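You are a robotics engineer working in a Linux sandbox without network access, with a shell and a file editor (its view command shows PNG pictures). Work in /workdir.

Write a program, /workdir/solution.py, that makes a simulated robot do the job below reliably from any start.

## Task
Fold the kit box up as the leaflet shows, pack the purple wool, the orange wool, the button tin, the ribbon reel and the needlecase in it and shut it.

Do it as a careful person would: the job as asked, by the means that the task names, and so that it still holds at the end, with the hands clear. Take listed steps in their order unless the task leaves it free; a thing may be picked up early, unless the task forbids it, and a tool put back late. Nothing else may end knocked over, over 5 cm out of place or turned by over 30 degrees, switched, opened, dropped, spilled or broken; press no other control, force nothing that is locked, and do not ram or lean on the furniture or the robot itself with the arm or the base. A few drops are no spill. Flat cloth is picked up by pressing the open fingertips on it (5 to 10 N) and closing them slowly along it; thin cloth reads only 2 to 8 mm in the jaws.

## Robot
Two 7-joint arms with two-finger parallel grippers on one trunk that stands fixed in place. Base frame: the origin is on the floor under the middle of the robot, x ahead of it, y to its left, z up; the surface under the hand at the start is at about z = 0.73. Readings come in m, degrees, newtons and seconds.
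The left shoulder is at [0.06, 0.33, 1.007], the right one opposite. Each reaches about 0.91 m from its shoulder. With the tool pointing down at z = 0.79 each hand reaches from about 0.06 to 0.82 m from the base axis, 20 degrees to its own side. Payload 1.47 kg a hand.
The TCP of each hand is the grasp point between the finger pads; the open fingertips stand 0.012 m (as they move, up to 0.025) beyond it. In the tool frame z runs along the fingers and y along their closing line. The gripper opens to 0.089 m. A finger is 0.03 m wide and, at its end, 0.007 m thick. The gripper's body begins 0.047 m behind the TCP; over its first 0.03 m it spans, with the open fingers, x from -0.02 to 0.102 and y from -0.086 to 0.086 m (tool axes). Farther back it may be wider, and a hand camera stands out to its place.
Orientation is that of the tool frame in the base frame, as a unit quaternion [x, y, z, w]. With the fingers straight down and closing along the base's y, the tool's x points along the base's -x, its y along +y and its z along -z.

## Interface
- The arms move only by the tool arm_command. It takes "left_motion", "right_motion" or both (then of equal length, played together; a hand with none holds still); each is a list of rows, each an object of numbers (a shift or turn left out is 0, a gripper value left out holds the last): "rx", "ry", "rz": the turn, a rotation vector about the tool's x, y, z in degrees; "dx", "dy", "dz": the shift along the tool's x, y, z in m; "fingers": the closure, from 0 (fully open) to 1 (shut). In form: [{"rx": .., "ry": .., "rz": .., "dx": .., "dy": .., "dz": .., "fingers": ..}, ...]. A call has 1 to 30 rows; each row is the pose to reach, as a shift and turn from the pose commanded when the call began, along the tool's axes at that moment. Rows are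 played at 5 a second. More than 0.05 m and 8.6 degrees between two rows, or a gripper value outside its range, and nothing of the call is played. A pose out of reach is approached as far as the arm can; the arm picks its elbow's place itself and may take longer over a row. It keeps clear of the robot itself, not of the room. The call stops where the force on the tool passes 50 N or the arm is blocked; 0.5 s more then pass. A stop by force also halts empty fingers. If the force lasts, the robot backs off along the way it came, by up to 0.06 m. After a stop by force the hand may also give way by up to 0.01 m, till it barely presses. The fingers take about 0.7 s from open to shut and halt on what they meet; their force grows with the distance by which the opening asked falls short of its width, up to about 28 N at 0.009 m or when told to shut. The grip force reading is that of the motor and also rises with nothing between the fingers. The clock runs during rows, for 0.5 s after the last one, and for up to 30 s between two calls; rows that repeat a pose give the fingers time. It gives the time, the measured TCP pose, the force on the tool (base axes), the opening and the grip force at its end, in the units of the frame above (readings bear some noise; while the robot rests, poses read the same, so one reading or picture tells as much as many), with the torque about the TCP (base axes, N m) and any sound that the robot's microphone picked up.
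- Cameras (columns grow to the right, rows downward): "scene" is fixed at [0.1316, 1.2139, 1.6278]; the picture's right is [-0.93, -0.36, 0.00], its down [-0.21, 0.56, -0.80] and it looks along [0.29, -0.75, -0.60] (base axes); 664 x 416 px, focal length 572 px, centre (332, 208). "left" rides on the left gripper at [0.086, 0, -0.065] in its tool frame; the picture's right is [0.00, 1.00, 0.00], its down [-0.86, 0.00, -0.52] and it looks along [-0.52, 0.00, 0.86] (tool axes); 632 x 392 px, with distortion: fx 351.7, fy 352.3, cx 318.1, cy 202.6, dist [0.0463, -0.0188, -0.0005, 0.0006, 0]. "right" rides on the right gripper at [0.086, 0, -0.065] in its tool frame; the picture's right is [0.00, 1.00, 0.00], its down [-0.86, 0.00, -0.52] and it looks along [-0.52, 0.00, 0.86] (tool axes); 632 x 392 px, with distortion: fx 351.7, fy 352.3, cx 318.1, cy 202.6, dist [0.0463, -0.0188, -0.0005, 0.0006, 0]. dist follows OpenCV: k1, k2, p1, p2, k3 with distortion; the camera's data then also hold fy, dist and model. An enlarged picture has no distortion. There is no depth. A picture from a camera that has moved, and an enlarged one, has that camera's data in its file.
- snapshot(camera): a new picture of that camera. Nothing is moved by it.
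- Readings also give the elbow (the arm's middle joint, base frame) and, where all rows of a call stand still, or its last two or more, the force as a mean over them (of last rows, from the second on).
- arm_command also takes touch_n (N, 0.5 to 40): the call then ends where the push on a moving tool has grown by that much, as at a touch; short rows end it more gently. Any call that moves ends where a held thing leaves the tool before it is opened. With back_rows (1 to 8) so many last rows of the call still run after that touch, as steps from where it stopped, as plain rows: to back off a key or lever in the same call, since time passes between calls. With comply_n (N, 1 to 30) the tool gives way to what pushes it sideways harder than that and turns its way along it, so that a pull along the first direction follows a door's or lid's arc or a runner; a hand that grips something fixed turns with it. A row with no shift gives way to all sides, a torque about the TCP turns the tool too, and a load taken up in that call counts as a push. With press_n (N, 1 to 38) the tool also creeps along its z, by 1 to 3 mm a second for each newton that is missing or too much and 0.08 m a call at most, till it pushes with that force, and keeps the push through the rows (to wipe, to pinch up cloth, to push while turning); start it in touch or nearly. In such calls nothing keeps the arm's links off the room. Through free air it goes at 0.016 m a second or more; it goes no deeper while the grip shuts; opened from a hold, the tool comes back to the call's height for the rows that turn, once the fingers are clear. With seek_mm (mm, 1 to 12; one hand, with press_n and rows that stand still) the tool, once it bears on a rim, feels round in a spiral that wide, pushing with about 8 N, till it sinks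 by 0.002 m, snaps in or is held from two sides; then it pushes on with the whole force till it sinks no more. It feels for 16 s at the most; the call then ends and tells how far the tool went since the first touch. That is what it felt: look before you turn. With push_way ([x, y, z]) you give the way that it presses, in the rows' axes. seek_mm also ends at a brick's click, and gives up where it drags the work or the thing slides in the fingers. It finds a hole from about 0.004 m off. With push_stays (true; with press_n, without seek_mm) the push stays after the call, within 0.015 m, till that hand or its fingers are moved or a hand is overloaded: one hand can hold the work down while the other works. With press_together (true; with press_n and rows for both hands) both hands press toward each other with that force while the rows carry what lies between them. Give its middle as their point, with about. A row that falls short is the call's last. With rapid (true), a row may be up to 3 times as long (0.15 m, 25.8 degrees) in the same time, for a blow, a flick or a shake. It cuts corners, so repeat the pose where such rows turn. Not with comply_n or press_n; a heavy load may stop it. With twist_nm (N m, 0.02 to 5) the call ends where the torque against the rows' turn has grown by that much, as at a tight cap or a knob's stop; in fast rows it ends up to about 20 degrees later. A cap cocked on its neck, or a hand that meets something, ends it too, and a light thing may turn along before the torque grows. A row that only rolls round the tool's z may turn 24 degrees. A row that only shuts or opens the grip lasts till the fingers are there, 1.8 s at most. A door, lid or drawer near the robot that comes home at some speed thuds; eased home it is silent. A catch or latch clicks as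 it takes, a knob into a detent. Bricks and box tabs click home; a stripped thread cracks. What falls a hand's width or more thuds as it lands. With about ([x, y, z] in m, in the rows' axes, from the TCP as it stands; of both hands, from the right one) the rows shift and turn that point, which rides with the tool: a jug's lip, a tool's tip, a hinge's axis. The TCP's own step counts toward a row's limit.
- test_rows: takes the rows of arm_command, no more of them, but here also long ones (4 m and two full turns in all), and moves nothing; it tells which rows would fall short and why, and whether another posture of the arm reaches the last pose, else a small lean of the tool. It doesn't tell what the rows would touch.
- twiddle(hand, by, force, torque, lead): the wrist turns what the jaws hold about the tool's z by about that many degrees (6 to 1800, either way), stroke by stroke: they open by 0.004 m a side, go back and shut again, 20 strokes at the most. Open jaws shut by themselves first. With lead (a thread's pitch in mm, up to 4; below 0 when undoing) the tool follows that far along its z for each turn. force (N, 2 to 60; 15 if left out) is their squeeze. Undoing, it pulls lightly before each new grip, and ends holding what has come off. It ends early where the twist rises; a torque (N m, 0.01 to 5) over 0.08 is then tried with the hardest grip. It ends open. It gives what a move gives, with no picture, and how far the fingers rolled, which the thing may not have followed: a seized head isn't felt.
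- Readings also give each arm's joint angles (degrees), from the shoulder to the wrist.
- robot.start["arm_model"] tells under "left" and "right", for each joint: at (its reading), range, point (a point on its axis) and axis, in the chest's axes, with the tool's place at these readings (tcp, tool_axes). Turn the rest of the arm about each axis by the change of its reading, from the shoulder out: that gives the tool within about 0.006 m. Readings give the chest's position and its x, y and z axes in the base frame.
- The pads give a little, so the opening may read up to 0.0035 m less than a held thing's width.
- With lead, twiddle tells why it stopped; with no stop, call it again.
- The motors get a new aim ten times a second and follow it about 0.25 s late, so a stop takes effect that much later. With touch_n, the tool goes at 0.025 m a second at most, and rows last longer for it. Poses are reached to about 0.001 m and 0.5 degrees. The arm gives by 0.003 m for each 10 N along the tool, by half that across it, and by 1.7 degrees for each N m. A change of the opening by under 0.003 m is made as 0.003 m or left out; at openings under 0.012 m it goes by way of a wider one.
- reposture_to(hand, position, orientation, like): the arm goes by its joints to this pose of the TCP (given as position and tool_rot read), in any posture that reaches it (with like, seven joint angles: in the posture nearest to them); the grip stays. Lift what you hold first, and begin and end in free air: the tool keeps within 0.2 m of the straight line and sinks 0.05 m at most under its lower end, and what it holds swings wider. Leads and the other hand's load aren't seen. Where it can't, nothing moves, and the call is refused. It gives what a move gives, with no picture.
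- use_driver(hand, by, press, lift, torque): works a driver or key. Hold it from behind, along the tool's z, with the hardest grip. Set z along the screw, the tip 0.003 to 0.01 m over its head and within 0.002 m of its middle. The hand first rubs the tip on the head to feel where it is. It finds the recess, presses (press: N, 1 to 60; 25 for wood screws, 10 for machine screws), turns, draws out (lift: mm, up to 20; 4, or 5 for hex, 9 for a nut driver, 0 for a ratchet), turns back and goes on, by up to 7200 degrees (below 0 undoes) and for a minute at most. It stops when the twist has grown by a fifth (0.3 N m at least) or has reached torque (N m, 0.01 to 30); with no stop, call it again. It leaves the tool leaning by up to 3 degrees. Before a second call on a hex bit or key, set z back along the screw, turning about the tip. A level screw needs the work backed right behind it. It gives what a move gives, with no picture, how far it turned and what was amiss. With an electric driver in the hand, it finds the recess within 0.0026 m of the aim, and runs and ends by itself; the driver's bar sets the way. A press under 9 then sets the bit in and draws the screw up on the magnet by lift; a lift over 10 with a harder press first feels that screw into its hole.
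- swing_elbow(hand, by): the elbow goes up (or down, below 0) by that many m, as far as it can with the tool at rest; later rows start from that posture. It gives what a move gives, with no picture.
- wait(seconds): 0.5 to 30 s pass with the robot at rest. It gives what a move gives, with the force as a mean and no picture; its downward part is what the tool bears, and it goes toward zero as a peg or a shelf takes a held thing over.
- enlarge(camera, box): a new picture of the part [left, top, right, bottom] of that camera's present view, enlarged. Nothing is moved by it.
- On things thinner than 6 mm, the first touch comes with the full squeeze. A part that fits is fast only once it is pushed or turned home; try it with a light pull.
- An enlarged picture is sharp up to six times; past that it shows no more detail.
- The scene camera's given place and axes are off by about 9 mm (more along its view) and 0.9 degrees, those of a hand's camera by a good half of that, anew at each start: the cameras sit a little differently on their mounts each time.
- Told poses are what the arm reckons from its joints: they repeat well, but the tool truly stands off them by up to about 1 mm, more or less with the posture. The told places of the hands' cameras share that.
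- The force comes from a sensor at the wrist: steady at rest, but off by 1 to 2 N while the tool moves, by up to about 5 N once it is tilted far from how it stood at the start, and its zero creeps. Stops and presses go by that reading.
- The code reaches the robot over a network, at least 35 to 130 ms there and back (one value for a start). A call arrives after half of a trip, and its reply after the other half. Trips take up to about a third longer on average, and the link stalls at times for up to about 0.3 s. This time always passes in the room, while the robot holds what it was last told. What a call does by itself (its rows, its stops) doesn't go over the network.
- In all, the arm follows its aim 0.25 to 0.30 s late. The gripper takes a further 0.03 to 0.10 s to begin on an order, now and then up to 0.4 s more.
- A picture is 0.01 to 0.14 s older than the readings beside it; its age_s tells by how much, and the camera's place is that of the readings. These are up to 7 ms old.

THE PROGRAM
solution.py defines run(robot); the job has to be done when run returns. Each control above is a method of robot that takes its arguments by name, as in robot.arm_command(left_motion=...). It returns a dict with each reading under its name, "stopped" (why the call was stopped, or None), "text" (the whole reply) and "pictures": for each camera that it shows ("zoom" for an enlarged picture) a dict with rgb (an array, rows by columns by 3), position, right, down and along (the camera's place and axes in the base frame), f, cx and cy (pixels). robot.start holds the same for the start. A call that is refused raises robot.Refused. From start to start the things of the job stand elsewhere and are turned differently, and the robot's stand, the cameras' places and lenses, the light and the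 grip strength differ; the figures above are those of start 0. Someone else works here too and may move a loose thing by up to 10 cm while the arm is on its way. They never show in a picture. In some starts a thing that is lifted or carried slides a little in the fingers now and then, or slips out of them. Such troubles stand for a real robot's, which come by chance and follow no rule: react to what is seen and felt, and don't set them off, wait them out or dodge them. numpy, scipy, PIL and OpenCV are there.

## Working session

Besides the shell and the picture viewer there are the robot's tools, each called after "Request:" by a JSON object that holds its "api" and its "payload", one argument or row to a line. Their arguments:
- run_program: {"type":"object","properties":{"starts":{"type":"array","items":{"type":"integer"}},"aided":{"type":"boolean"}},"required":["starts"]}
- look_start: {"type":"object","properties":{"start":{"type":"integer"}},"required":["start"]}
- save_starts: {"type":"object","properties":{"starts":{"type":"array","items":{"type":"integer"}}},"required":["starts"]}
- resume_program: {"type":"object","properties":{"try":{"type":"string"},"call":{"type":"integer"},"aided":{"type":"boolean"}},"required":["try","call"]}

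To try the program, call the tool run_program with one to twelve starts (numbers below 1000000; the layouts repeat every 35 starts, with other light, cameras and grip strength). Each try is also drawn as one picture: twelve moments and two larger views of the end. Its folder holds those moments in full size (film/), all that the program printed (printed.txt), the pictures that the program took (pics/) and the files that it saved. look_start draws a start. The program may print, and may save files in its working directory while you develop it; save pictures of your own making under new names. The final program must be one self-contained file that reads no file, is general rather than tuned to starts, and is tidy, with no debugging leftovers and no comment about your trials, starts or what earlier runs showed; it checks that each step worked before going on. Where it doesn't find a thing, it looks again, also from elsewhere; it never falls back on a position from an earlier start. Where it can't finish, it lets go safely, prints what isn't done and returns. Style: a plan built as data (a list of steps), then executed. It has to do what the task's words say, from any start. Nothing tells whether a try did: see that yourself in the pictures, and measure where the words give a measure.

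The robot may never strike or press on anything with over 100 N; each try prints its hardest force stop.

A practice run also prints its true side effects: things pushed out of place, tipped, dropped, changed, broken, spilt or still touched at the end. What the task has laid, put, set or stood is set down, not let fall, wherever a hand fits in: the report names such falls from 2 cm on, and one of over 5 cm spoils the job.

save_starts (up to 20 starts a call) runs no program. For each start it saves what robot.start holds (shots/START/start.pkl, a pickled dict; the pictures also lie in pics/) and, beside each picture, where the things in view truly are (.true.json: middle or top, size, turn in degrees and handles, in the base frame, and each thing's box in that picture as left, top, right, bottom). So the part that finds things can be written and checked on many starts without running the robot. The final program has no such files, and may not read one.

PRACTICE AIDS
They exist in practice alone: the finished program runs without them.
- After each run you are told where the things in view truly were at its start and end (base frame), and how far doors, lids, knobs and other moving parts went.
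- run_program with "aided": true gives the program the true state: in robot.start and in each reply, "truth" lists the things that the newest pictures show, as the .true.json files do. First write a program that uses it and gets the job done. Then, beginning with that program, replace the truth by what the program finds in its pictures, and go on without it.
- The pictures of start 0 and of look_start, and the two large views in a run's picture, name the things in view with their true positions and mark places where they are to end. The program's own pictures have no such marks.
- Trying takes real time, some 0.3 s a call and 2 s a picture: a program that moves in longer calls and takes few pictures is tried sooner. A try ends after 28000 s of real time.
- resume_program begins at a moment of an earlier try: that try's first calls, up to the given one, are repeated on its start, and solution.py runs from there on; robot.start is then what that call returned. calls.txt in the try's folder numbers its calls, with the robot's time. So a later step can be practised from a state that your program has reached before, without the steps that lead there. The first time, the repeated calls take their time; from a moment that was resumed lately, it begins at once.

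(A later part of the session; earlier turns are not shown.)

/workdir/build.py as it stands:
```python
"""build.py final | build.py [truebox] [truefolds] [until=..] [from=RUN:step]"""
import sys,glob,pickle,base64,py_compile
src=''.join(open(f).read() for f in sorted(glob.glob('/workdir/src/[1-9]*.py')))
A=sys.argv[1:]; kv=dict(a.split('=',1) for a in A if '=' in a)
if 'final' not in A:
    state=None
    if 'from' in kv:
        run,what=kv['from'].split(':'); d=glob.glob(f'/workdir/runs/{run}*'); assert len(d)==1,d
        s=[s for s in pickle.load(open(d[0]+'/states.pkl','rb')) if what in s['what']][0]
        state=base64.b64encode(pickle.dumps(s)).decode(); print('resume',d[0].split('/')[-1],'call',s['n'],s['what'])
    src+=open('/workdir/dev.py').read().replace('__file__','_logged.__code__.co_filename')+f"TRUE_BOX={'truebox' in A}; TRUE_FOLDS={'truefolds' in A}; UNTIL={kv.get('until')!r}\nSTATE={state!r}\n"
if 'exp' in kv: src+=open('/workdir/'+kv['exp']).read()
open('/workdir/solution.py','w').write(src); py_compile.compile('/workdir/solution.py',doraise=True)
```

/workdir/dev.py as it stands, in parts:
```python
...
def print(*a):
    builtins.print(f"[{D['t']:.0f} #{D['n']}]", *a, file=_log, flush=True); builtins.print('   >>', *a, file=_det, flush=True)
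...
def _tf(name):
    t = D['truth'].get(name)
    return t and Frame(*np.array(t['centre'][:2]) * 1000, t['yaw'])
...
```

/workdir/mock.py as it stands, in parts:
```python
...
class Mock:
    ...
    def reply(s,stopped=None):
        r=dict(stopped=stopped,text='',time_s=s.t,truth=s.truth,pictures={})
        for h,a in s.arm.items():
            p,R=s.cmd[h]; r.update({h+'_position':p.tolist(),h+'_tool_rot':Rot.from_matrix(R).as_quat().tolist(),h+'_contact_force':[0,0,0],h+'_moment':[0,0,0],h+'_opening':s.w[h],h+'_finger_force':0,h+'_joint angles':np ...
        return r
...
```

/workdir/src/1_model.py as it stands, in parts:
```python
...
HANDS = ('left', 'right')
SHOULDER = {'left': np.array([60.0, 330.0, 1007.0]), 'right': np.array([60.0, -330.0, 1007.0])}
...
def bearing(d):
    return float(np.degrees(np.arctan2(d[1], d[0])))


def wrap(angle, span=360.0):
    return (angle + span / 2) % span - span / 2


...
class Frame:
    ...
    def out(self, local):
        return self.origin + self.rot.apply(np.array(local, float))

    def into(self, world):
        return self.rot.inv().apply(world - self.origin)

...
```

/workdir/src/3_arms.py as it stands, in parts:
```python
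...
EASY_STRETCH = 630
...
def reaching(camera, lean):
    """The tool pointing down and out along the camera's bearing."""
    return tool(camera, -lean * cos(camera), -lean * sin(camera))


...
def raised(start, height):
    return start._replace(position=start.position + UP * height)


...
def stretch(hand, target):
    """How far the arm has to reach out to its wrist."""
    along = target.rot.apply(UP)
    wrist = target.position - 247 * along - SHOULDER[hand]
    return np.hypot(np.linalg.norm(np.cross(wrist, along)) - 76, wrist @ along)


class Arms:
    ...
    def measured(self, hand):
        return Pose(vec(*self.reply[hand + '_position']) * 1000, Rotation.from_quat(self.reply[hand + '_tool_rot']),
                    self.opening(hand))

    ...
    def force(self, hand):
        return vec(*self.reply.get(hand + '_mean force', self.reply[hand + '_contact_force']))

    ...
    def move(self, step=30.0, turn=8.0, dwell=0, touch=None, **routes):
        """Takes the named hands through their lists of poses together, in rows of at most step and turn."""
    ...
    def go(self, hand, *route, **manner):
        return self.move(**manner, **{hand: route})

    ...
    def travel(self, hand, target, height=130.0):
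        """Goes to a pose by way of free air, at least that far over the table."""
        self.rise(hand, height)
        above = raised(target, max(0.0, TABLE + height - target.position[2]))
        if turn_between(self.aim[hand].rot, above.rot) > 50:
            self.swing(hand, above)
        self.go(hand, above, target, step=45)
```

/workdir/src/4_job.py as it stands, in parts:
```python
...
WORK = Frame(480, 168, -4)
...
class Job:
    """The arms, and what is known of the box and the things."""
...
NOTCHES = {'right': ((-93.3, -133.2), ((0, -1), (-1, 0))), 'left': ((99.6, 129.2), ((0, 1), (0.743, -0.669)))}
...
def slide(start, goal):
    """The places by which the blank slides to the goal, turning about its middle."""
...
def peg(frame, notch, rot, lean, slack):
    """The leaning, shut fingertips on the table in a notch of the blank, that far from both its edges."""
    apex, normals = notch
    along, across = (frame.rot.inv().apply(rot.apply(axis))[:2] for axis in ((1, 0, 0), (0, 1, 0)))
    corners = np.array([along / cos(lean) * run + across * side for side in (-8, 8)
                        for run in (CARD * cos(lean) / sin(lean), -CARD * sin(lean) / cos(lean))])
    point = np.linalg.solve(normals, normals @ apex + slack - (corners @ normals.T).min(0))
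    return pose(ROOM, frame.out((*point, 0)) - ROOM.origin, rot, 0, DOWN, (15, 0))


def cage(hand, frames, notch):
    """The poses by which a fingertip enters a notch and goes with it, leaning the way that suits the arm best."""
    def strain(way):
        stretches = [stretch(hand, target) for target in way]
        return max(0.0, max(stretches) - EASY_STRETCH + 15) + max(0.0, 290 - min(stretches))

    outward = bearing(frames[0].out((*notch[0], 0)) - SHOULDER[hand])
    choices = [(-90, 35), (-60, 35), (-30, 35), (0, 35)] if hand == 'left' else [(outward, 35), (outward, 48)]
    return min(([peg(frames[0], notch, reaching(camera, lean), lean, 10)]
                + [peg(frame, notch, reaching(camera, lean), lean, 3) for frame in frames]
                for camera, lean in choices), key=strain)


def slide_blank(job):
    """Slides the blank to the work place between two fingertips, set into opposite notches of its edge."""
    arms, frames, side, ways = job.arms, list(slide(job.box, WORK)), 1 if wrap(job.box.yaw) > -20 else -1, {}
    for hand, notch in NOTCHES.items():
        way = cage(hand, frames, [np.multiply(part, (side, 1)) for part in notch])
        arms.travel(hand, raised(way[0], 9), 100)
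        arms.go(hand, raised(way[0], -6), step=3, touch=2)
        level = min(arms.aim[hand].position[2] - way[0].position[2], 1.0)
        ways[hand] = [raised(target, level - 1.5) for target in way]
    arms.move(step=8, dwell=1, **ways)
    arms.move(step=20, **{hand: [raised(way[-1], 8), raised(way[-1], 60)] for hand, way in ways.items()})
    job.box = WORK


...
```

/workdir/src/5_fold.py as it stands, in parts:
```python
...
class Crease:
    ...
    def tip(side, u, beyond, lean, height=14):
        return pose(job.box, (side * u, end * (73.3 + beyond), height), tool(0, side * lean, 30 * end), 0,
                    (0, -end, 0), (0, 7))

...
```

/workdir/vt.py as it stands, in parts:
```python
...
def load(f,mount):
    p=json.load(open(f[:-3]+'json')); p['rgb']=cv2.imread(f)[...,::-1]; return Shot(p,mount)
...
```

Request:
{"api": "resume_program", "payload": {
  "try": "056_start6",
  "call": 35,
  "aided": true
}}

```text
start 6: the program ran to its end; ended at 79 s after 21 calls; force stops 1, the hardest at 50 N; side effects: kit box right back ear is still touched; kit box left front ear is still touched; picture: runs/058_start6/film.png
truly, at the start (base frame, m): kit box middle [0.567, 0.165, 0.731], turned 125.0 degrees; purple wool middle [0.823, -0.2, 0.739], turned -36.0 degrees; kit box inside top [0.566, 0.164, 0.733], turned 125.0 degrees; orange wool middle [0.566, -0.246, 0.739], turned 44.0 degrees; button tin middle [0.562, -0.085, 0.739], turned -52.0 degrees; ribbon reel middle [0.705, -0.165, 0.738], turned 30.0 degrees; needlecase middle [0.717, -0.055, 0.738], turned -47.0 degrees; kit box right back ear middle [0.415, 0.205, 0.731], turned to 0.0 degrees (shut 90.0, open 0.0); kit box back wall middle [0.485, 0.106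, 0.731], turned to -0.0 degrees (shut 90.0, open 0.0); kit box right lid wing middle [0.34, 0.139, 0.731], turned to 0.0 degrees (shut 90.0, open 0.0); kit box lid middle [0.406, 0.051, 0.731], turned to 0.0 degrees (shut 90.0, open 0.0); kit box right side middle [0.497, 0.264, 0.731], turned to 0.0 degrees (shut 90.0, open 0.0); kit box lid flap middle [0.332, -0.002, 0.731], turned to 0.0 degrees (shut 90.0, open 0.0); kit box left back ear middle [0.555, 0.008, 0.731], turned to 0.0 degrees (shut 90.0, open 0.0); kit box left lid wing middle [0.468, -0.041, 0.731], turned to 0.0 degrees (shut 90.0, open 0.0); kit box right front ear middle [0.581, 0.323, 0.731], turned to -0.0 degrees (shut 90.0, open 0.0)
truly, at the end (base frame, m): kit box middle [0.565, 0.173, 0.732], turned 87.0 degrees; purple wool middle [0.823, -0.2, 0.739], turned -36.0 degrees; kit box inside top [0.563, 0.173, 0.733], turned 87.0 degrees; button tin middle [0.563, -0.108, 0.739], turned -54.0 degrees; ribbon reel middle [0.705, -0.165, 0.738], turned 30.0 degrees; needlecase middle [0.717, -0.055, 0.738], turned -47.0 degrees; kit box left front ear middle [0.66, 0.046, 0.732], turned to -0.0 degrees (shut 90.0, open 0.0); kit box right back ear middle [0.472, 0.299, 0.732], turned to 0.0 degrees (shut 90.0, open 0.0); kit box right lid wing middle [0.372, 0.295, 0.732], turned to 0.0 degrees (shut 90.0, open 0.0); kit box wall top middle [0.694, 0.165, 0.732], turned to -0.0 degrees (shut 90.0, open 0.0); kit box inner wall middle [0.721, 0.163, 0.732], turned to -0.0 degrees (shut 90.0, open 0.0); kit box front wall middle [0.666, 0.167, 0.732], turned to 0.0 degrees (shut 90.0, open 0.0); kit box left side middle [0.558, 0.052, 0.732], turned to 0.0 degrees (shut 90.0, open 0.0);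 kit box back wall middle [0.464, 0.179, 0.732], turned to -0.0 degrees (shut 90.0, open 0.0); kit box right side middle [0.572, 0.294, 0.731], turned to -0.0 degrees (shut 90.0, open 0.0); kit box lid middle [0.368, 0.184, 0.732], turned to 0.0 degrees (shut 90.0, open 0.0)
truly, parts that move: kit box right back ear turns from 90 (shut) to 0 (open) degrees: 0 at the start, 0 to 0 on the way, 0 at the end; kit box back wall turns from 90 (shut) to 0 (open) degrees: -0 at the start, -0 to -0 on the way, -0 at the end; kit box right lid wing turns from 90 (shut) to 0 (open) degrees: 0 at the start, 0 to 0 on the way, 0 at the end; kit box lid turns from 90 (shut) to 0 (open) degrees: 0 at the start, 0 to 0 on the way, 0 at the end; kit box right side turns from 90 (shut) to 0 (open) degrees: 0 at the start, 0 to 0 on the way, -0 at the end; kit box lid flap turns from 90 (shut) to 0 (open) degrees: 0 at the start, 0 to 0 on the way, 0 at the end; kit box left back ear turns from 90 (shut) to 0 (open) degrees: 0 at the start, 0 to 0 on the way, 0 at the end; kit box left lid wing turns from 90 (shut) to 0 (open) degrees: 0 at the start, 0 to 0 on the way, 0 at the end
```

```bash
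cd /workdir; d=$(ls -d runs/* | tail -1); echo $d; cut -c1-190 $d/log.txt;  grep STOP $d/detail.txt | grep -v "as much as" | cut -c1-150
```

```text
runs/058_start6
[63 #41] 0 yaw 125/125 l [133.7 148.4   0.2] F[1. 1. 6.] r [-112.7 -146.9   -1. ] F[0. 2. 2.]
[64 #42] 1 yaw 125/125 l [118.4 140.9   0.2] F[3. 0. 7.] r [-105.7 -139.7   -0.7] F[-0.  1.  3.]
[66 #43] 2 yaw 125/122 l [1.246e+02 1.370e+02 1.000e-01] F[-3.  3.  6.] r [-110.  -135.    -0.9] F[2. 0. 3.]
[67 #44] 3 yaw 122/119 l [124.3 136.7   0.3] F[-3.  3.  6.] r [-110.1 -136.2   -0.8] F[2. 0. 3.]
[68 #45] 4 yaw 119/116 l [1.244e+02 1.369e+02 1.000e-01] F[-3.  3.  7.] r [-111.3 -136.7   -0.9] F[ 1. -0.  3.]
[69 #46] 5 yaw 116/114 l [1.237e+02 1.366e+02 1.000e-01] F[-3.  3.  8.] r [-112.9 -136.4   -0.8] F[ 1. -0.  3.]
[70 #47] 6 yaw 113/111 l [124.2 137.1  -0. ] F[-4.  3.  7.] r [-113.5 -136.5   -0.8] F[2. 1. 3.]
[71 #48] 7 yaw 110/108 l [1.241e+02 1.373e+02 1.000e-01] F[-2.  3.  7.] r [-114.2 -137.    -0.7] F[ 1. -0.  2.]
[72 #49] 8 yaw 107/105 l [123.1 137.8   0.2] F[-3.  3.  7.] r [-113.7 -137.4   -0.9] F[ 1. -0.  2.]
[73 #50] 9 yaw 104/102 l [122.7 137.9   0.2] F[-4.  4.  8.] r [-114.9 -137.8   -0.8] F[1. 0. 3.]
[74 #51] 10 yaw 101/99 l [122.6 137.3   0.2] F[-4.  3.  7.] r [-114.6 -139.    -0.7] F[1. 0. 3.]
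[75 #52] 11 yaw 98/96 l [1.232e+02 1.371e+02 1.000e-01] F[-4.  1.  7.] r [-115.6 -139.1   -0.7] F[1. 0. 3.]
[76 #53] 12 yaw 95/93 l [122.6 137.9   0.2] F[-5.  2.  8.] r [-114.3 -139.2   -0.8] F[ 1. -1.  3.]
[77 #54] 13 yaw 92/90 l [124.4 137.7   0.3] F[-3.  2.  8.] r [-113.2 -138.8   -1. ] F[ 2. -1.  3.]
[78 #55] 14 yaw 89/87 l [1.255e+02 1.373e+02 1.000e-01] F[-3.  2.  8.] r [-112.  -140.4   -0.8] F[ 2. -0.  4.]
[79 #56] 15 yaw 87/84 l [127.6 135.7   0.2] F[-4.  3.  8.] r [-114.1 -138.5   -0.6] F[ 2. -1.  3.]
#40 62.4  w0.0 STOP row 5 (left hand): the force on the tool passed its limit at 50 
```

```bash
cd /workdir; sed -n '38,43p' runs/058_start6/calls.txt | cut -c1-400; cat mock2.py | cut -c1-200 | head -70; python3 -c "
import pickle;s=pickle.load(open('shots/0/start.pkl','rb'))
for j in s['arm_model']['left']['joints'] if 'joints' in s['arm_model']['left'] else s['arm_model']['left']: print(j)"
```

```text
38 58.7 s reposture_to
39 60.9 s arm_command
40 62.4 s arm_command
41 63.3 s arm_command
42 64.5 s arm_command
43 65.5 s arm_command
"""kinematic dry run of src/*: mock2.py start [step substring ...]; FW=x,y,yaw BW=x,y,yaw override the work places"""
import sys,os,glob,inspect,numpy as np
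import mock as M
from lay import truth as truth0
def build(start,fw=None,bw=None):
    src=''.join(open(f).read() for f in sorted(glob.glob('/workdir/src/[1-5]*.py')))
    import re
    if fw: src=re.sub(r'WORK = Frame\(.*\)',f'WORK = Frame({fw})',src)
    if bw: src=re.sub(r'BACK_WORK = Frame\(.*\)',f'BACK_WORK = Frame({bw})',src)
    G={}; exec(compile(src,'sol','exec'),G); Frame=G['Frame']; T=truth0(start)
    fr=lambda t: Frame(*np.array(t['centre'][:2])*1000,t['yaw'])
    W={'box':fr(T['kit box']),**{n:fr(T[n]) for n in G['THINGS']}}; edge=min(W[n].origin[1] for n in G['THINGS'])-90
    callers=lambda: [f.function for f in inspect.stack(0)[1:8]]
    A=G['Arms']; A.look=lambda s,h: None; A.force=lambda s,h: np.array([0,0,50.])
    def opening(s,h):
        c=callers()
        return 9.6 if c[1]=='take_hold' else 3 if c[1]=='raise_back' else s.reply[h+'_opening']*1000+(10 if c[1]=='check_grip' else 0)
    A.opening=opening
    go=A.go
    def go2(s,h,*r,**k):
        x=go(s,h,*r,**k); return True if callers()[1]=='set_down' else x
    A.go=go2
    G['recognise']=lambda job,shot,folds: True
    G['likeliest_fold']=lambda shot,box,folds,name: folds[name]
    def fit(shots,frame,folds,*a,**k):
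        if 'square_blank' in callers() and J[0].box is G['WORK']: W['box']=G['WORK']
        return W['box'],folds,1000,1000
    G['fit']=fit; G['search']=lambda *a: None
    def find_thing(shot,name,middle,half,floor=0):
        return Frame(*middle[:2],0) if floor else J[0].things.get(name,W[name])
    G['find_thing']=find_thing
    G['bare_table']=lambda shot,spots,r: (spots[:,1]>edge+r)&(spots[:,0]>190+r)&np.all([np.linalg.norm(spots-J[0].things.get(n,W[n]).origin,axis=1)>r+25 for n in G['THINGS']],0)
    m=M.Mock([]); J=[G['Job'](m)]
    return G,m,J[0],W
def dry(start,only=(),fw=None,bw=None,rep=None):
    G,m,job,W=build(start,fw,bw)
    for step in G['PLAN']:
        skip=only and not any(o in step.what for o in only)
        if skip:
            m.check=lambda e: None
            if step.action.__name__ in('make_room','pack','calibrate','square_blank'):
                if step.action.__name__=='square_blank': job.box=W['box']=G['WORK']
                if step.action.__name__=='make_room': job.things={n:W[n] for n in G['THINGS']}
                continue
        else: m.__dict__.pop('check',None)
        try:
            G['take_hold'](job,step.hold); step.action(job,*step.arguments)
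        except G['Trouble'] as t: print('TROUBLE',step.what,t)
        if not skip: (rep or (lambda m,s,job: m.report(s.what[:22])))(m,step,job)
        if only and not any(o in s.what for s in G['PLAN'][G['PLAN'].index(step)+1:] for o in only): break
    return job
if __name__=='__main__':
    dry(int(sys.argv[1]),sys.argv[2:],os.environ.get('FW'),os.environ.get('BW'))
at
range
point
axis
slides
tcp
tool_axes
```

```bash
cd /workdir; cat > x.py <<'E'
np.set_printoptions(suppress=True, linewidth=200)
def run(robot):
    job = Job(robot)
    arms, frames, side, ways = job.arms, list(slide(job.box, WORK)), 1 if wrap(job.box.yaw) > -20 else -1, {}
    for hand, notch in NOTCHES.items():
        way = cage(hand, frames, [np.multiply(part, (side, 1)) for part in notch])
        arms.travel(hand, raised(way[0], 9), 100)
        print(arms.reply[hand + '_joint angles'], arms.reply[hand + '_elbow'])
        arms.go(hand, raised(way[0], -6), step=3, touch=2)
        print(arms.reply['text'][:300].replace('\n', ' | '))
        level = min(arms.aim[hand].position[2] - way[0].position[2], 1.0)
        ways[hand] = [raised(target, level - 1.5) for target in way]
    for k in range(0, len(way), 4):
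        arms.move(step=4, **{hand: way[k:k + 4] for hand, way in ways.items()})
        B = _tf('kit box'); out = '%d yaw %.0f/%.0f' % (k, B.yaw, frames[min(k + 2, len(frames) - 1)].yaw)
        for h in HANDS:
            m = arms.measured(h); tip = B.into(m.position + m.rot.apply([-15, 0, 24.3]))
            out += ' %s %s F%s' % (h[0], tip.round(1), B.rot.inv().apply(arms.force(h)).round())
        print(out, np.round(arms.reply['left_joint angles']))
E
python3 build.py truebox "from=056_start6:lay the" exp=x.py
```

```text
resume 056_start6 call 35 lay the blank square
```

Request:
{"api": "resume_program", "payload": {
  "try": "056_start6",
  "call": 35,
  "aided": true
}}

```text
start 6: the program ran to its end; ended at 101 s after 17 calls; force stops 0; side effects: none; picture: runs/059_start6/film.png
truly, at the start (base frame, m): kit box middle [0.567, 0.165, 0.731], turned 125.0 degrees; purple wool middle [0.823, -0.2, 0.739], turned -36.0 degrees; kit box inside top [0.566, 0.164, 0.733], turned 125.0 degrees; orange wool middle [0.566, -0.246, 0.739], turned 44.0 degrees; button tin middle [0.562, -0.085, 0.739], turned -52.0 degrees; ribbon reel middle [0.705, -0.165, 0.738], turned 30.0 degrees; needlecase middle [0.717, -0.055, 0.738], turned -47.0 degrees; kit box right back ear middle [0.415, 0.205, 0.731], turned to 0.0 degrees (shut 90.0, open 0.0); kit box back wall middle [0.485, 0.106, 0.731], turned to -0.0 degrees (shut 90.0, open 0.0); kit box right lid wing middle [0.34, 0.139, 0.731], turned to 0.0 degrees (shut 90.0, open 0.0); kit box lid middle [0.406, 0.051, 0.731], turned to 0.0 degrees (shut 90.0, open 0.0); kit box right side middle [0.497, 0.264, 0.731], turned to 0.0 degrees (shut 90.0, open 0.0); kit box lid flap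 middle [0.332, -0.002, 0.731], turned to 0.0 degrees (shut 90.0, open 0.0); kit box left back ear middle [0.555, 0.008, 0.731], turned to 0.0 degrees (shut 90.0, open 0.0); kit box left lid wing middle [0.468, -0.041, 0.731], turned to 0.0 degrees (shut 90.0, open 0.0); kit box right front ear middle [0.581, 0.323, 0.731], turned to -0.0 degrees (shut 90.0, open 0.0)
truly, at the end (base frame, m): kit box middle [0.456, 0.194, 0.732], turned 47.0 degrees; purple wool middle [0.823, -0.2, 0.739], turned -36.0 degrees; kit box inside top [0.455, 0.195, 0.733], turned 47.0 degrees; orange wool middle [0.566, -0.246, 0.739], turned 44.0 degrees; button tin middle [0.563, -0.108, 0.739], turned -54.0 degrees; ribbon reel middle [0.705, -0.165, 0.738], turned 30.0 degrees; needlecase middle [0.717, -0.055, 0.738], turned -47.0 degrees; kit box right side middle [0.539, 0.282, 0.732], turned to -0.0 degrees (shut 90.0, open 0.0); kit box left side middle [0.373, 0.105, 0.732], turned to -0.0 degrees (shut 90.0, open 0.0); kit box left front ear middle [0.448, 0.035, 0.732], turned to 0.0 degrees (shut 90.0, open 0.0); kit box right front ear middle [0.614, 0.212, 0.732], turned to 0.0 degrees (shut 90.0, open 0.0); kit box right back ear middle [0.465, 0.351, 0.732], turned to 0.0 degrees (shut 90.0, open 0.0); kit box left back ear middle [0.3, 0.174, 0.732], turned to 0.0 degrees (shut 90.0, open 0.0); kit box front wall middle [0.53, 0.124, 0.732], turned to 0.0 degrees (shut 90.0, open 0.0); kit box wall top middle [0.55, 0.105, 0.732], turned to -0.0 degrees (shut 90.0, open 0.0); kit box inner wall middle [0.57, 0.087, 0.732], turned to -0.0 degrees (shut 90.0, open 0.0)
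truly, parts that move: kit box right back ear turns from 90 (shut) to 0 (open) degrees: 0 at the start, 0 to 0 on the way, 0 at the end; kit box back wall turns from 90 (shut) to 0 (open) degrees: -0 at the start, -0 to -0 on the way, -0 at the end; kit box right lid wing turns from 90 (shut) to 0 (open) degrees: 0 at the start, 0 to 0 on the way, 0 at the end; kit box lid turns from 90 (shut) to 0 (open) degrees: 0 at the start, 0 to 0 on the way, 0 at the end; kit box right side turns from 90 (shut) to 0 (open) degrees: 0 at the start, 0 to 0 on the way, -0 at the end; kit box lid flap turns from 90 (shut) to 0 (open) degrees: 0 at the start, 0 to 0 on the way, 0 at the end; kit box left back ear turns from 90 (shut) to 0 (open) degrees: 0 at the start, 0 to 0 on the way, 0 at the end; kit box left lid wing turns from 90 (shut) to 0 (open) degrees: 0 at the start, 0 to 0 on the way, 0 at the end
```

```bash
cd /workdir; d=$(ls -d runs/* | tail -1); echo $d; cut -c1-330 $d/log.txt;  grep STOP $d/detail.txt | grep -v "as much as" | cut -c1-150
```

```text
runs/059_start6
[55 #36] [33.0, 72.5, 3.1, 59.5, -3.1, 0.3, -0.9] [0.3061, -0.167, 1.045]
[56 #37] time_s: 56.4 | left_position: [0.3805, 0.4197, 1.0022] | left_tool_rot: [1.0, 0.0, -0.001, 0.001] | left_contact_force: [0.2, 0.0, -0.4] | left_moment: [0.0, 0.02, 0.0] | left_opening: 0.089 | left_finger_force: 0.1 | left_joint angles: [15.7, -31.7, -26.0, 137.1, -13.9, 72.5, -2.5] | left_elbow: [-0.0429, 0.383, 1
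[61 #39] [97.4, -41.4, -105.5, 160.7, -21.2, 14.4, -79.3] [0.1371, 0.526, 1.218]
[62 #40] time_s: 62.5 | left_position: [0.3688, 0.1914, 0.7586] | left_tool_rot: [0.675, -0.674, 0.212, 0.212] | left_contact_force: [0.0, 0.2, 0.2] | left_moment: [-0.04, 0.01, -0.01] | left_opening: 0.0 | left_finger_force: 22.5 | left_joint angles: [100.3, -41.3, -108.7, 160.5, -21.6, 12.5, -79.7] | left_elbow: [0.1458, 
[66 #41] 0 yaw 122/119 l [125.  137.    0.2] F[-3.  3.  6.] r [-110.7 -136.4   -0.8] F[ 2. -0.  2.] [ 101.  -43. -110.  157.  -22.   15.  -81.]
[69 #42] 4 yaw 110/108 l [123.5 137.4   0. ] F[-3.  4.  8.] r [-114.  -138.2   -0.7] F[ 1. -1.  2.] [  94.  -45. -110.  154.  -22.   22.  -86.]
[72 #43] 8 yaw 99/96 l [124.  136.2   0. ] F[-4.  3.  8.] r [-117.3 -137.2   -0.9] F[ 2. -0.  3.] [  92.  -47. -110.  149.  -23.   28.  -90.]
[75 #44] 12 yaw 87/84 l [127.3 135.9   0.2] F[-3.  4.  7.] r [-113.9 -138.4   -0.8] F[ 1. -0.  3.] [  92.  -49. -112.  143.  -23.   34.  -92.]
[78 #45] 16 yaw 76/72 l [136.5 134.3  -0.1] F[-3.  3.  7.] r [-108.3 -139.2   -0.6] F[ 2. -1.  3.] [  93.  -51. -113.  136.  -22.   38.  -94.]
[81 #46] 20 yaw 69/61 l [153.4 111.9  -0.2] F[-4.  2.  7.] r [-111.8 -140.5   -0.7] F[ 1. -1.  4.] [  97.  -52. -115.  130.  -22.   41.  -95.]
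[84 #47] 24 yaw 63/49 l [169.2  85.8  -0. ] F[-3.  3.  7.] r [-118.6 -139.6   -0.7] F[ 1. -2.  4.] [ 100.  -55. -117.  123.  -22.   44.  -96.]
[87 #48] 28 yaw 56/37 l [183.   60.1   0.1] F[-2.  4.  8.] r [-121.2 -140.6   -0.7] F[ 1. -2.  4.] [ 104.  -57. -118.  118.  -22.   46.  -95.]
[91 #49] 32 yaw 49/25 l [189.3  32.4   0.1] F[0. 4. 6.] r [-130.7 -141.5   -0.7] F[ 1. -1.  5.] [ 110.  -59. -119.  113.  -22.   47.  -93.]
[95 #50] 36 yaw 47/14 l [190.4   0.2  -0. ] F[1. 4. 6.] r [-152.3 -116.6   -0.3] F[ 1. -2.  5.] [ 115.  -60. -120.  109.  -21.   46.  -91.]
[98 #51] 40 yaw 47/2 l [182.8 -29.   -0.2] F[1. 2. 3.] r [-173.3  -72.9   -0.5] F[ 0. -3.  6.] [ 119.  -61. -121.  107.  -22.   46.  -89.]
[101 #52] 44 yaw 47/-4 l [178.6 -42.8  -0.1] F[1. 2. 3.] r [-180.1  -50.3   -0.4] F[-0. -3.  6.] [ 121.  -61. -121.  105.  -22.   45.  -88.]
```

```bash
cd /workdir; python3 - <<'E'
s=open('src/4_job.py').read()
s=s.replace("for side in (-8, 8)","for side in (-7, 7)")
old=s[s.index("def cage("):s.index("def slide_blank(")]
new='''def cage(hand, frames, notch):
    """The poses by which a fingertip enters a notch and goes with it, pressing lightly and leaning as suits the arm."""
    def way(first, last, lean):
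        rots = [reaching(camera, lean) for camera in np.linspace(first, last, len(frames))]
        return [peg(frames[0], notch, rots[0], lean, 8)] + [
            peg(frame, notch, rot, lean, -1.5) for frame, rot in zip(frames, rots)]

    def strain(way):
        stretches = [stretch(hand, target) for target in way]
        return max(0.0, max(stretches) - EASY_STRETCH + 15) + max(0.0, 330 - min(stretches))

    outward = bearing(frames[0].out((*notch[0], 0)) - SHOULDER[hand])
    choices = [(outward, outward, 35), (outward, outward, 48)] if hand == 'right' else [
        (-90, -90, 35), (-60, -75, 35), (-115, -90, 35), (-30, -60, 35), (-140, -90, 35), (0, -45, 35)]
    return min((way(*choice) for choice in choices), key=strain)


'''
s=s.replace(old,new); open('src/4_job.py','w').write(s)
E
S=square python3 scan.py $(seq 0 2 34) > /tmp/a.txt & S=square python3 scan.py $(seq 1 2 33) > /tmp/b.txt; wait; cat /tmp/a.txt /tmp/b.txt | cut -c1-60 | paste - - -; cat scan.py; sed -n '1,200p' mock.py | grep -n "def \|lim\|range" | head -30
```

```text
0 lay lan g183 r481 j25	2 lay lan g206 r485 j30	4 lay lan g205 r516 j31
6 lay lan g108 r619 j19	8 lay lan g192 r485 j21	10 lay lan g76 r600 j17
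12 lay lan g186 r559 j28	14 lay lan g199 r443 j25	16 lay lan g203 r520 j20
18 lay lan g203 r525 j30	20 lay lan g173 r513 j20	22 lay lan g177 r553 j20
24 lay lan g188 r530 j28	26 lay lan g185 r564 j31	28 lay lan g184 r591 j30
30 lay lan g188 r585 j28	32 lay lan g185 r485 j20	34 lay lan g189 r550 j20
1 lay lan g181 r595 j29	3 lay lan g208 r485 j26	5 lay lan g127 r618 j20
7 lay lan g195 r559 j31	9 lay lan g207 r485 j29	11 lay lan g158 r602 j20
13 lay lan g186 r534 j28	15 lay lan g182 r425 j25	17 lay lan g187 r559 j28
19 lay lan g184 r554 j28	21 lay lan g192 r485 j28	23 lay lan g146 r521 j20
25 lay lan g189 r508 j28	27 lay lan g200 r536 j31	29 lay lan g201 r559 j31
31 lay lan g186 r572 j28	33 lay lan g183 r581 j29	
import sys,mock2,numpy as np
for s in map(int,sys.argv[1:]):
    o=[]
    def rep(m,step,job):
        w=m.worst; m.worst={}
        if w: o.append(f"{step.what[:4]}{step.what[9:12]} g{w['gap']*1000:.0f} r{max(w['lreach'],w['rreach'])*1000:.0f} j{min(w['llim'][0],w['rlim'][0]):.0f}"+(' ERR%.0f'%(1000*max(w['lerr'],w['rerr'])) if max(w['lerr'],w['rerr'])>0.001 else ''))
        if 'room' in step.what: o.append('t%.0f'%m.t)
    mock2.dry(s,tuple(__import__('os').environ.get('S','room,square,pack').split(',')),rep=rep); print(s,' | '.join(o),flush=True)
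1:"""kinematic stand-in for the robot: reach, joint limits, clearance between the arms"""
7:def rod(a,t):
10:    def __init__(s,h):
11:        m=S['arm_model'][h]; s.q0=np.radians(m['at']); s.lim=np.radians(m['range']); s.P=np.array(m['point'])+CH; s.A=np.array(m['axis']); s.A/=np.linalg.norm(s.A,axis=1)[:,None]
13:    def fk(s,q):
15:        for i in range(7):
18:    def ik(s,p,R,q=None,n=40):
20:        for k in range(n):
25:            d*=min(1,0.3/np.abs(d).max()); q=np.clip(q+d,s.lim[:,0],s.lim[:,1])
27:def tipz(w): y=w/2+0.026003-0.035; return 0.012+np.sqrt(0.055**2-y*y)-0.042039
28:def box(x0,x1,y0,y1,z0,z1,d=12):
31:def shape(w):
40:    def __init__(s,truth):
43:    def reply(s,stopped=None):
48:    def body(s,h):
53:    def check(s,err):
58:            ar=s.arm[h]; P=ar.fk(ar.q)[2]; m=np.degrees(np.minimum(ar.q-ar.lim[:,0],ar.lim[:,1]-ar.q)); k=h[0]
60:            if m.min()<w.get(k+'lim',(999,))[0]: w[k+'lim']=(m.min(),int(m.argmin())+1)
62:    def report(s,tag):
66:        for k in 'lr': o+=f" | {k} reach {w[k+'reach']*1000:3.0f} j{w[k+'lim'][1]} {w[k+'lim'][0]:3.0f} low {w[k+'low']*1000:3.0f}"+(f" ERR {w[k+'err']*1000:.0f}" if w[k+'err']>0.001 else '')
68:    def arm_command(s,left_motion=None,right_motion=None,**kw):
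70:        for i in range(n):
83:    def reposture_to(s,hand,position,orientation,like=None):
90:    def wait(s,seconds): s.t+=seconds; return s.reply()
91:    def snapshot(s,camera): return dict(s.reply(),pictures={camera:S['pictures'][camera]})
92:    def enlarge(s,camera,box): return dict(s.reply(),pictures={'zoom':S['pictures'][camera]})
98:    def say(self,tag,B=None):
```

```bash
cd /workdir; python3 build.py truebox truefolds; cat > lg.sh <<'E'
#!/bin/bash
# lg.sh run [pattern-to-start]
for d in /workdir/runs/$1*; do echo "--- ${d##*/}"; sed -n "/${2:-==}/,\$p" $d/log.txt | cut -c1-130 | sed 's/ (cpu.*//' | grep -v "${3:-thing }"; done
E
chmod +x lg.sh
```

```text
(no output)
```

Request:
{"api": "run_program", "payload": {
  "starts": [0,6,30],
  "aided": true
}}

```text
start 0: the program ran to its end; ended at 817 s after 452 calls; force stops 0; side effects: none; picture: runs/060_start0/film.png
truly, at the start (base frame, m): kit box middle [0.49, 0.285, 0.731], turned -51.0 degrees; purple wool middle [0.818, -0.112, 0.739], turned 170.0 degrees; kit box inside top [0.492, 0.286, 0.733], turned -51.0 degrees; orange wool middle [0.544, 0.045, 0.739], turned -166.0 degrees; button tin middle [0.778, 0.006, 0.739], turned -100.0 degrees; ribbon reel middle [0.631, 0.019, 0.738], turned 132.0 degrees; needlecase middle [0.426, 0.045, 0.738], turned -86.0 degrees; kit box front wall middle [0.411, 0.221, 0.731], turned to -0.0 degrees (shut 90.0, open 0.0); kit box wall top middle [0.39, 0.204, 0.731], turned to -0.0 degrees (shut 90.0, open 0.0); kit box left front ear middle [0.335, 0.315, 0.731], turned to -0.0 degrees (shut 90.0, open 0.0); kit box inner wall middle [0.368, 0.187, 0.731], turned to -0.0 degrees (shut 90.0, open 0.0); kit box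 left side middle [0.414, 0.379, 0.731], turned to 0.0 degrees (shut 90.0, open 0.0); kit box right front ear middle [0.486, 0.126, 0.731], turned to -0.0 degrees (shut 90.0, open 0.0); kit box right side middle [0.566, 0.19, 0.731], turned to 0.0 degrees (shut 90.0, open 0.0); kit box back wall middle [0.569, 0.348, 0.731], turned to -0.0 degrees (shut 90.0, open 0.0); kit box left back ear middle [0.493, 0.442, 0.731], turned to 0.0 degrees (shut 90.0, open 0.0)
truly, at the end (base frame, m): kit box middle [0.474, 0.163, 0.731], turned -6.0 degrees; purple wool middle [0.424, 0.139, 0.742], turned 84.0 degrees; kit box inside top [0.474, 0.165, 0.733], turned -6.0 degrees; orange wool middle [0.481, 0.134, 0.742], turned 84.0 degrees; button tin middle [0.503, 0.201, 0.742], turned 139.0 degrees; ribbon reel middle [0.438, 0.205, 0.741], turned 8.0 degrees; kit box left back ear middle [0.413, 0.243, 0.756], turned to 89.5 degrees (shut 90.0, open 0.0); kit box back wall middle [0.482, 0.241, 0.756], turned to 87.5 degrees (shut 90.0, open 0.0); kit box left lid wing middle [0.383, 0.177, 0.76], turned to 89.5 degrees (shut 90.0, open 0.0); kit box lid middle [0.475, 0.17, 0.778], turned to 94.1 degrees (shut 90.0, open 0.0); kit box left side middle [0.378, 0.173, 0.756], turned to 90.3 degrees (shut 90.0, open 0.0); kit box right back ear middle [0.55, 0.23, 0.756], turned to 89.5 degrees (shut 90.0, open 0.0); kit box wall top middle [0.467, 0.09, 0.78], turned to 92.3 degrees (shut 90.0, open 0.0); kit box front wall middle [0.467, 0.087, 0.756], turned to 89.4 degrees (shut 90.0, open 0.0); kit box left front ear middle [0.4, 0.097, 0.756], turned to 89.6 degrees (shut 90.0, open 0.0); kit box inner wall middle [0.468, 0.094, 0.756], turned to 86.9 degrees (shut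 90.0, open 0.0)
truly, parts that move: kit box front wall turns from 90 (shut) to 0 (open) degrees: -0 at the start, -0 to 90.6 on the way, 89.4 at the end; kit box wall top turns from 90 (shut) to 0 (open) degrees: -0 at the start, -0.9 to 98.4 on the way, 92.3 at the end; kit box left front ear turns from 90 (shut) to 0 (open) degrees: -0 at the start, -78.3 to 152.1 on the way, 89.6 at the end; kit box inner wall turns from 90 (shut) to 0 (open) degrees: -0 at the start, -0.8 to 109 on the way, 86.9 at the end; kit box left side turns from 90 (shut) to 0 (open) degrees: 0 at the start, 0 to 160.9 on the way, 90.3 at the end; kit box right front ear turns from 90 (shut) to 0 (open) degrees: -0 at the start, -78.6 to 151.9 on the way, 89.6 at the end; kit box right side turns from 90 (shut) to 0 (open) degrees: 0 at the start, 0 to 161 on the way, 90.3 at the end; kit box back wall turns from 90 (shut) to 0 (open) degrees: -0 at the start, -0.2 to 90.5 on the way, 87.5 at the end

start 6: the program ran to its end; ended at 522 s after 279 calls; force stops 0; side effects: none; picture: runs/060_start6/film.png
truly, at the start (base frame, m): kit box middle [0.567, 0.165, 0.731], turned 125.0 degrees; purple wool middle [0.823, -0.2, 0.739], turned -36.0 degrees; kit box inside top [0.566, 0.164, 0.733], turned 125.0 degrees; orange wool middle [0.566, -0.246, 0.739], turned 44.0 degrees; button tin middle [0.562, -0.085, 0.739], turned -52.0 degrees; ribbon reel middle [0.705, -0.165, 0.738], turned 30.0 degrees; needlecase middle [0.717, -0.055, 0.738], turned -47.0 degrees; kit box right back ear middle [0.415, 0.205, 0.731], turned to 0.0 degrees (shut 90.0, open 0.0); kit box back wall middle [0.485, 0.106, 0.731], turned to -0.0 degrees (shut 90.0, open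 0.0); kit box right lid wing middle [0.34, 0.139, 0.731], turned to 0.0 degrees (shut 90.0, open 0.0); kit box lid middle [0.406, 0.051, 0.731], turned to 0.0 degrees (shut 90.0, open 0.0); kit box right side middle [0.497, 0.264, 0.731], turned to 0.0 degrees (shut 90.0, open 0.0); kit box lid flap middle [0.332, -0.002, 0.731], turned to 0.0 degrees (shut 90.0, open 0.0); kit box left back ear middle [0.555, 0.008, 0.731], turned to 0.0 degrees (shut 90.0, open 0.0); kit box left lid wing middle [0.468, -0.041, 0.731], turned to 0.0 degrees (shut 90.0, open 0.0); kit box right front ear middle [0.581, 0.323, 0.731], turned to -0.0 degrees (shut 90.0, open 0.0)
truly, at the end (base frame, m): kit box middle [0.469, 0.22, 0.732], turned -2.0 degrees; purple wool middle [0.823, -0.2, 0.739], turned -36.0 degrees; kit box inside top [0.469, 0.222, 0.733], turned -2.0 degrees; button tin middle [0.644, -0.135, 0.739], turned -49.0 degrees; ribbon reel middle [0.705, -0.165, 0.738], turned 30.0 degrees; needlecase middle [0.717, -0.055, 0.738], turned -47.0 degrees; kit box left back ear middle [0.402, 0.297, 0.756], turned to 86.1 degrees (shut 90.0, open 0.0); kit box back wall middle [0.472, 0.322, 0.732], turned to -0.0 degrees (shut 90.0, open 0.0); kit box right back ear middle [0.54, 0.293, 0.756], turned to 86.6 degrees (shut 90.0, open 0.0); kit box lid middle [0.474, 0.417, 0.731], turned to 0.0 degrees (shut 90.0, open 0.0); kit box left lid wing middle [0.364, 0.424, 0.732], turned to 0.1 degrees (shut 90.0, open 0.0); kit box left side middle [0.372, 0.223, 0.756], turned to 90.0 degrees (shut 90.0, open 0.0); kit box lid flap middle [0.477, 0.509, 0.732], turned to 0.1 degrees (shut 90.0, open 0.0); kit box right lid wing middle [0.585, 0.417, 0.732], turned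 to 0.2 degrees (shut 90.0, open 0.0); kit box right side middle [0.565, 0.217, 0.756], turned to 90.1 degrees (shut 90.0, open 0.0); kit box wall top middle [0.466, 0.147, 0.781], turned to 88.1 degrees (shut 90.0, open 0.0)
truly, parts that move: kit box right back ear turns from 90 (shut) to 0 (open) degrees: 0 at the start, -78.9 to 153.3 on the way, 86.6 at the end; kit box back wall turns from 90 (shut) to 0 (open) degrees: -0 at the start, -0 to 0.3 on the way, -0 at the end; kit box right lid wing turns from 90 (shut) to 0 (open) degrees: 0 at the start, 0 to 0.2 on the way, 0.2 at the end; kit box lid turns from 90 (shut) to 0 (open) degrees: 0 at the start, -0.2 to 0 on the way, 0 at the end; kit box right side turns from 90 (shut) to 0 (open) degrees: 0 at the start, 0 to 161.4 on the way, 90.1 at the end; kit box lid flap turns from 90 (shut) to 0 (open) degrees: 0 at the start, 0 to 0.1 on the way, 0.1 at the end; kit box left back ear turns from 90 (shut) to 0 (open) degrees: 0 at the start, -77.9 to 152.4 on the way, 86.1 at the end; kit box left lid wing turns from 90 (shut) to 0 (open) degrees: 0 at the start, 0 to 0.1 on the way, 0.1 at the end

start 30: the program ran to its end; ended at 828 s after 460 calls; force stops 0; side effects: none; picture: runs/060_start30/film.png
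truly, at the start (base frame, m): kit box middle [0.628, 0.341, 0.731], turned 18.0 degrees; purple wool middle [0.495, 0.123, 0.739], turned 26.0 degrees; kit box inside top [0.628, 0.342, 0.733], turned 18.0 degrees; orange wool middle [0.67, 0.028, 0.739], turned 109.0 degrees; button tin middle [0.538, -0.004, 0.739], turned 9.0 degrees; ribbon reel middle [0.785, 0.03, 0.738], turned -176.0 degrees; needlecase middle [0.702, -0.064, 0.738], turned 65.0 degrees; kit box left side middle [0.513, 0.304, 0.731], turned to 0.0 degrees (shut 90.0, open 0.0); kit box left back ear middle [0.482, 0.4, 0.731], turned to 0.0 degrees (shut 90.0, open 0.0); kit box left front ear middle [0.544, 0.206, 0.731], turned to -0.0 degrees (shut 90.0, open 0.0); kit box back wall middle [0.597, 0.437, 0.731], turned to -0.0 degrees (shut 90.0, open 0.0); kit box left lid wing middle [0.462, 0.498, 0.731], turned to 0.0 degrees (shut 90.0, open 0.0); kit box front wall middle [0.659, 0.244, 0.731], turned to -0.0 degrees (shut 90.0, open 0.0); kit box wall top middle [0.668, 0.218, 0.731], turned to -0.0 degrees (shut 90.0, open 0.0); kit box lid middle [0.568, 0.529, 0.731], turned to 0.0 degrees (shut 90.0, open 0.0); kit box inner wall middle [0.676, 0.192, 0.731], turned to -0.0 degrees (shut 90.0, open 0.0)
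truly, at the end (base frame, m): kit box middle [0.475, 0.162, 0.731], turned -4.0 degrees; kit box inside top [0.475, 0.164, 0.733], turned -4.0 degrees; button tin middle [0.503, 0.201, 0.742], turned -120.0 degrees; ribbon reel middle [0.437, 0.205, 0.741], turned 61.0 degrees; kit box left back ear middle [0.412, 0.241, 0.756], turned to 89.4 degrees (shut 90.0, open 0.0); kit box back wall middle [0.481, 0.24, 0.756], turned to 87.5 degrees (shut 90.0, open 0.0); kit box left lid wing middle [0.383, 0.174, 0.76], turned to 89.1 degrees (shut 90.0, open 0.0); kit box lid middle [0.476, 0.17, 0.779], turned to 93.6 degrees (shut 90.0, open 0.0); kit box left side middle [0.379, 0.17, 0.756], turned to 89.9 degrees (shut 90.0, open 0.0); kit box right back ear middle [0.549, 0.231, 0.756], turned to 89.4 degrees (shut 90.0, open 0.0); kit box wall top middle [0.47, 0.089, 0.78], turned to 90.6 degrees (shut 90.0, open 0.0); kit box front wall middle [0.47, 0.086, 0.756], turned to 89.4 degrees (shut 90.0, open 0.0); kit box inner wall middle [0.47, 0.093, 0.756], turned to 88.5 degrees (shut 90.0, open 0.0); kit box lid flap middle [0.47, 0.097, 0.758], turned to 86.1 degrees (shut 90.0, open 0.0); kit box right front ear middle [0.537, 0.084, 0.756], turned to 89.6 degrees (shut 90.0, open 0.0); kit box right lid wing middle [0.567, 0.16, 0.76], turned to 89.2 degrees (shut 90.0, open 0.0)
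truly, parts that move: kit box left side turns from 90 (shut) to 0 (open) degrees: 0 at the start, -0.1 to 160.8 on the way, 89.9 at the end; kit box left back ear turns from 90 (shut) to 0 (open) degrees: 0 at the start, -77.9 to 153.6 on the way, 89.4 at the end; kit box left front ear turns from 90 (shut) to 0 (open) degrees: -0 at the start, -78 to 150.4 on the way, 89.6 at the end; kit box back wall turns from 90 (shut) to 0 (open) degrees: -0 at the start, -0.2 to 90.5 on the way, 87.5 at the end; kit box left lid wing turns from 90 (shut) to 0 (open) degrees: 0 at the start, 0 to 172 on the way, 89.1 at the end; kit box front wall turns from 90 (shut) to 0 (open) degrees: -0 at the start, -0 to 90.6 on the way, 89.4 at the end; kit box wall top turns from 90 (shut) to 0 (open) degrees: -0 at the start, -0 to 98.4 on the way, 90.6 at the end; kit box lid turns from 90 (shut) to 0 (open) degrees: 0 at the start, -0.5 to 93.6 on the way, 93.6 at the end
```

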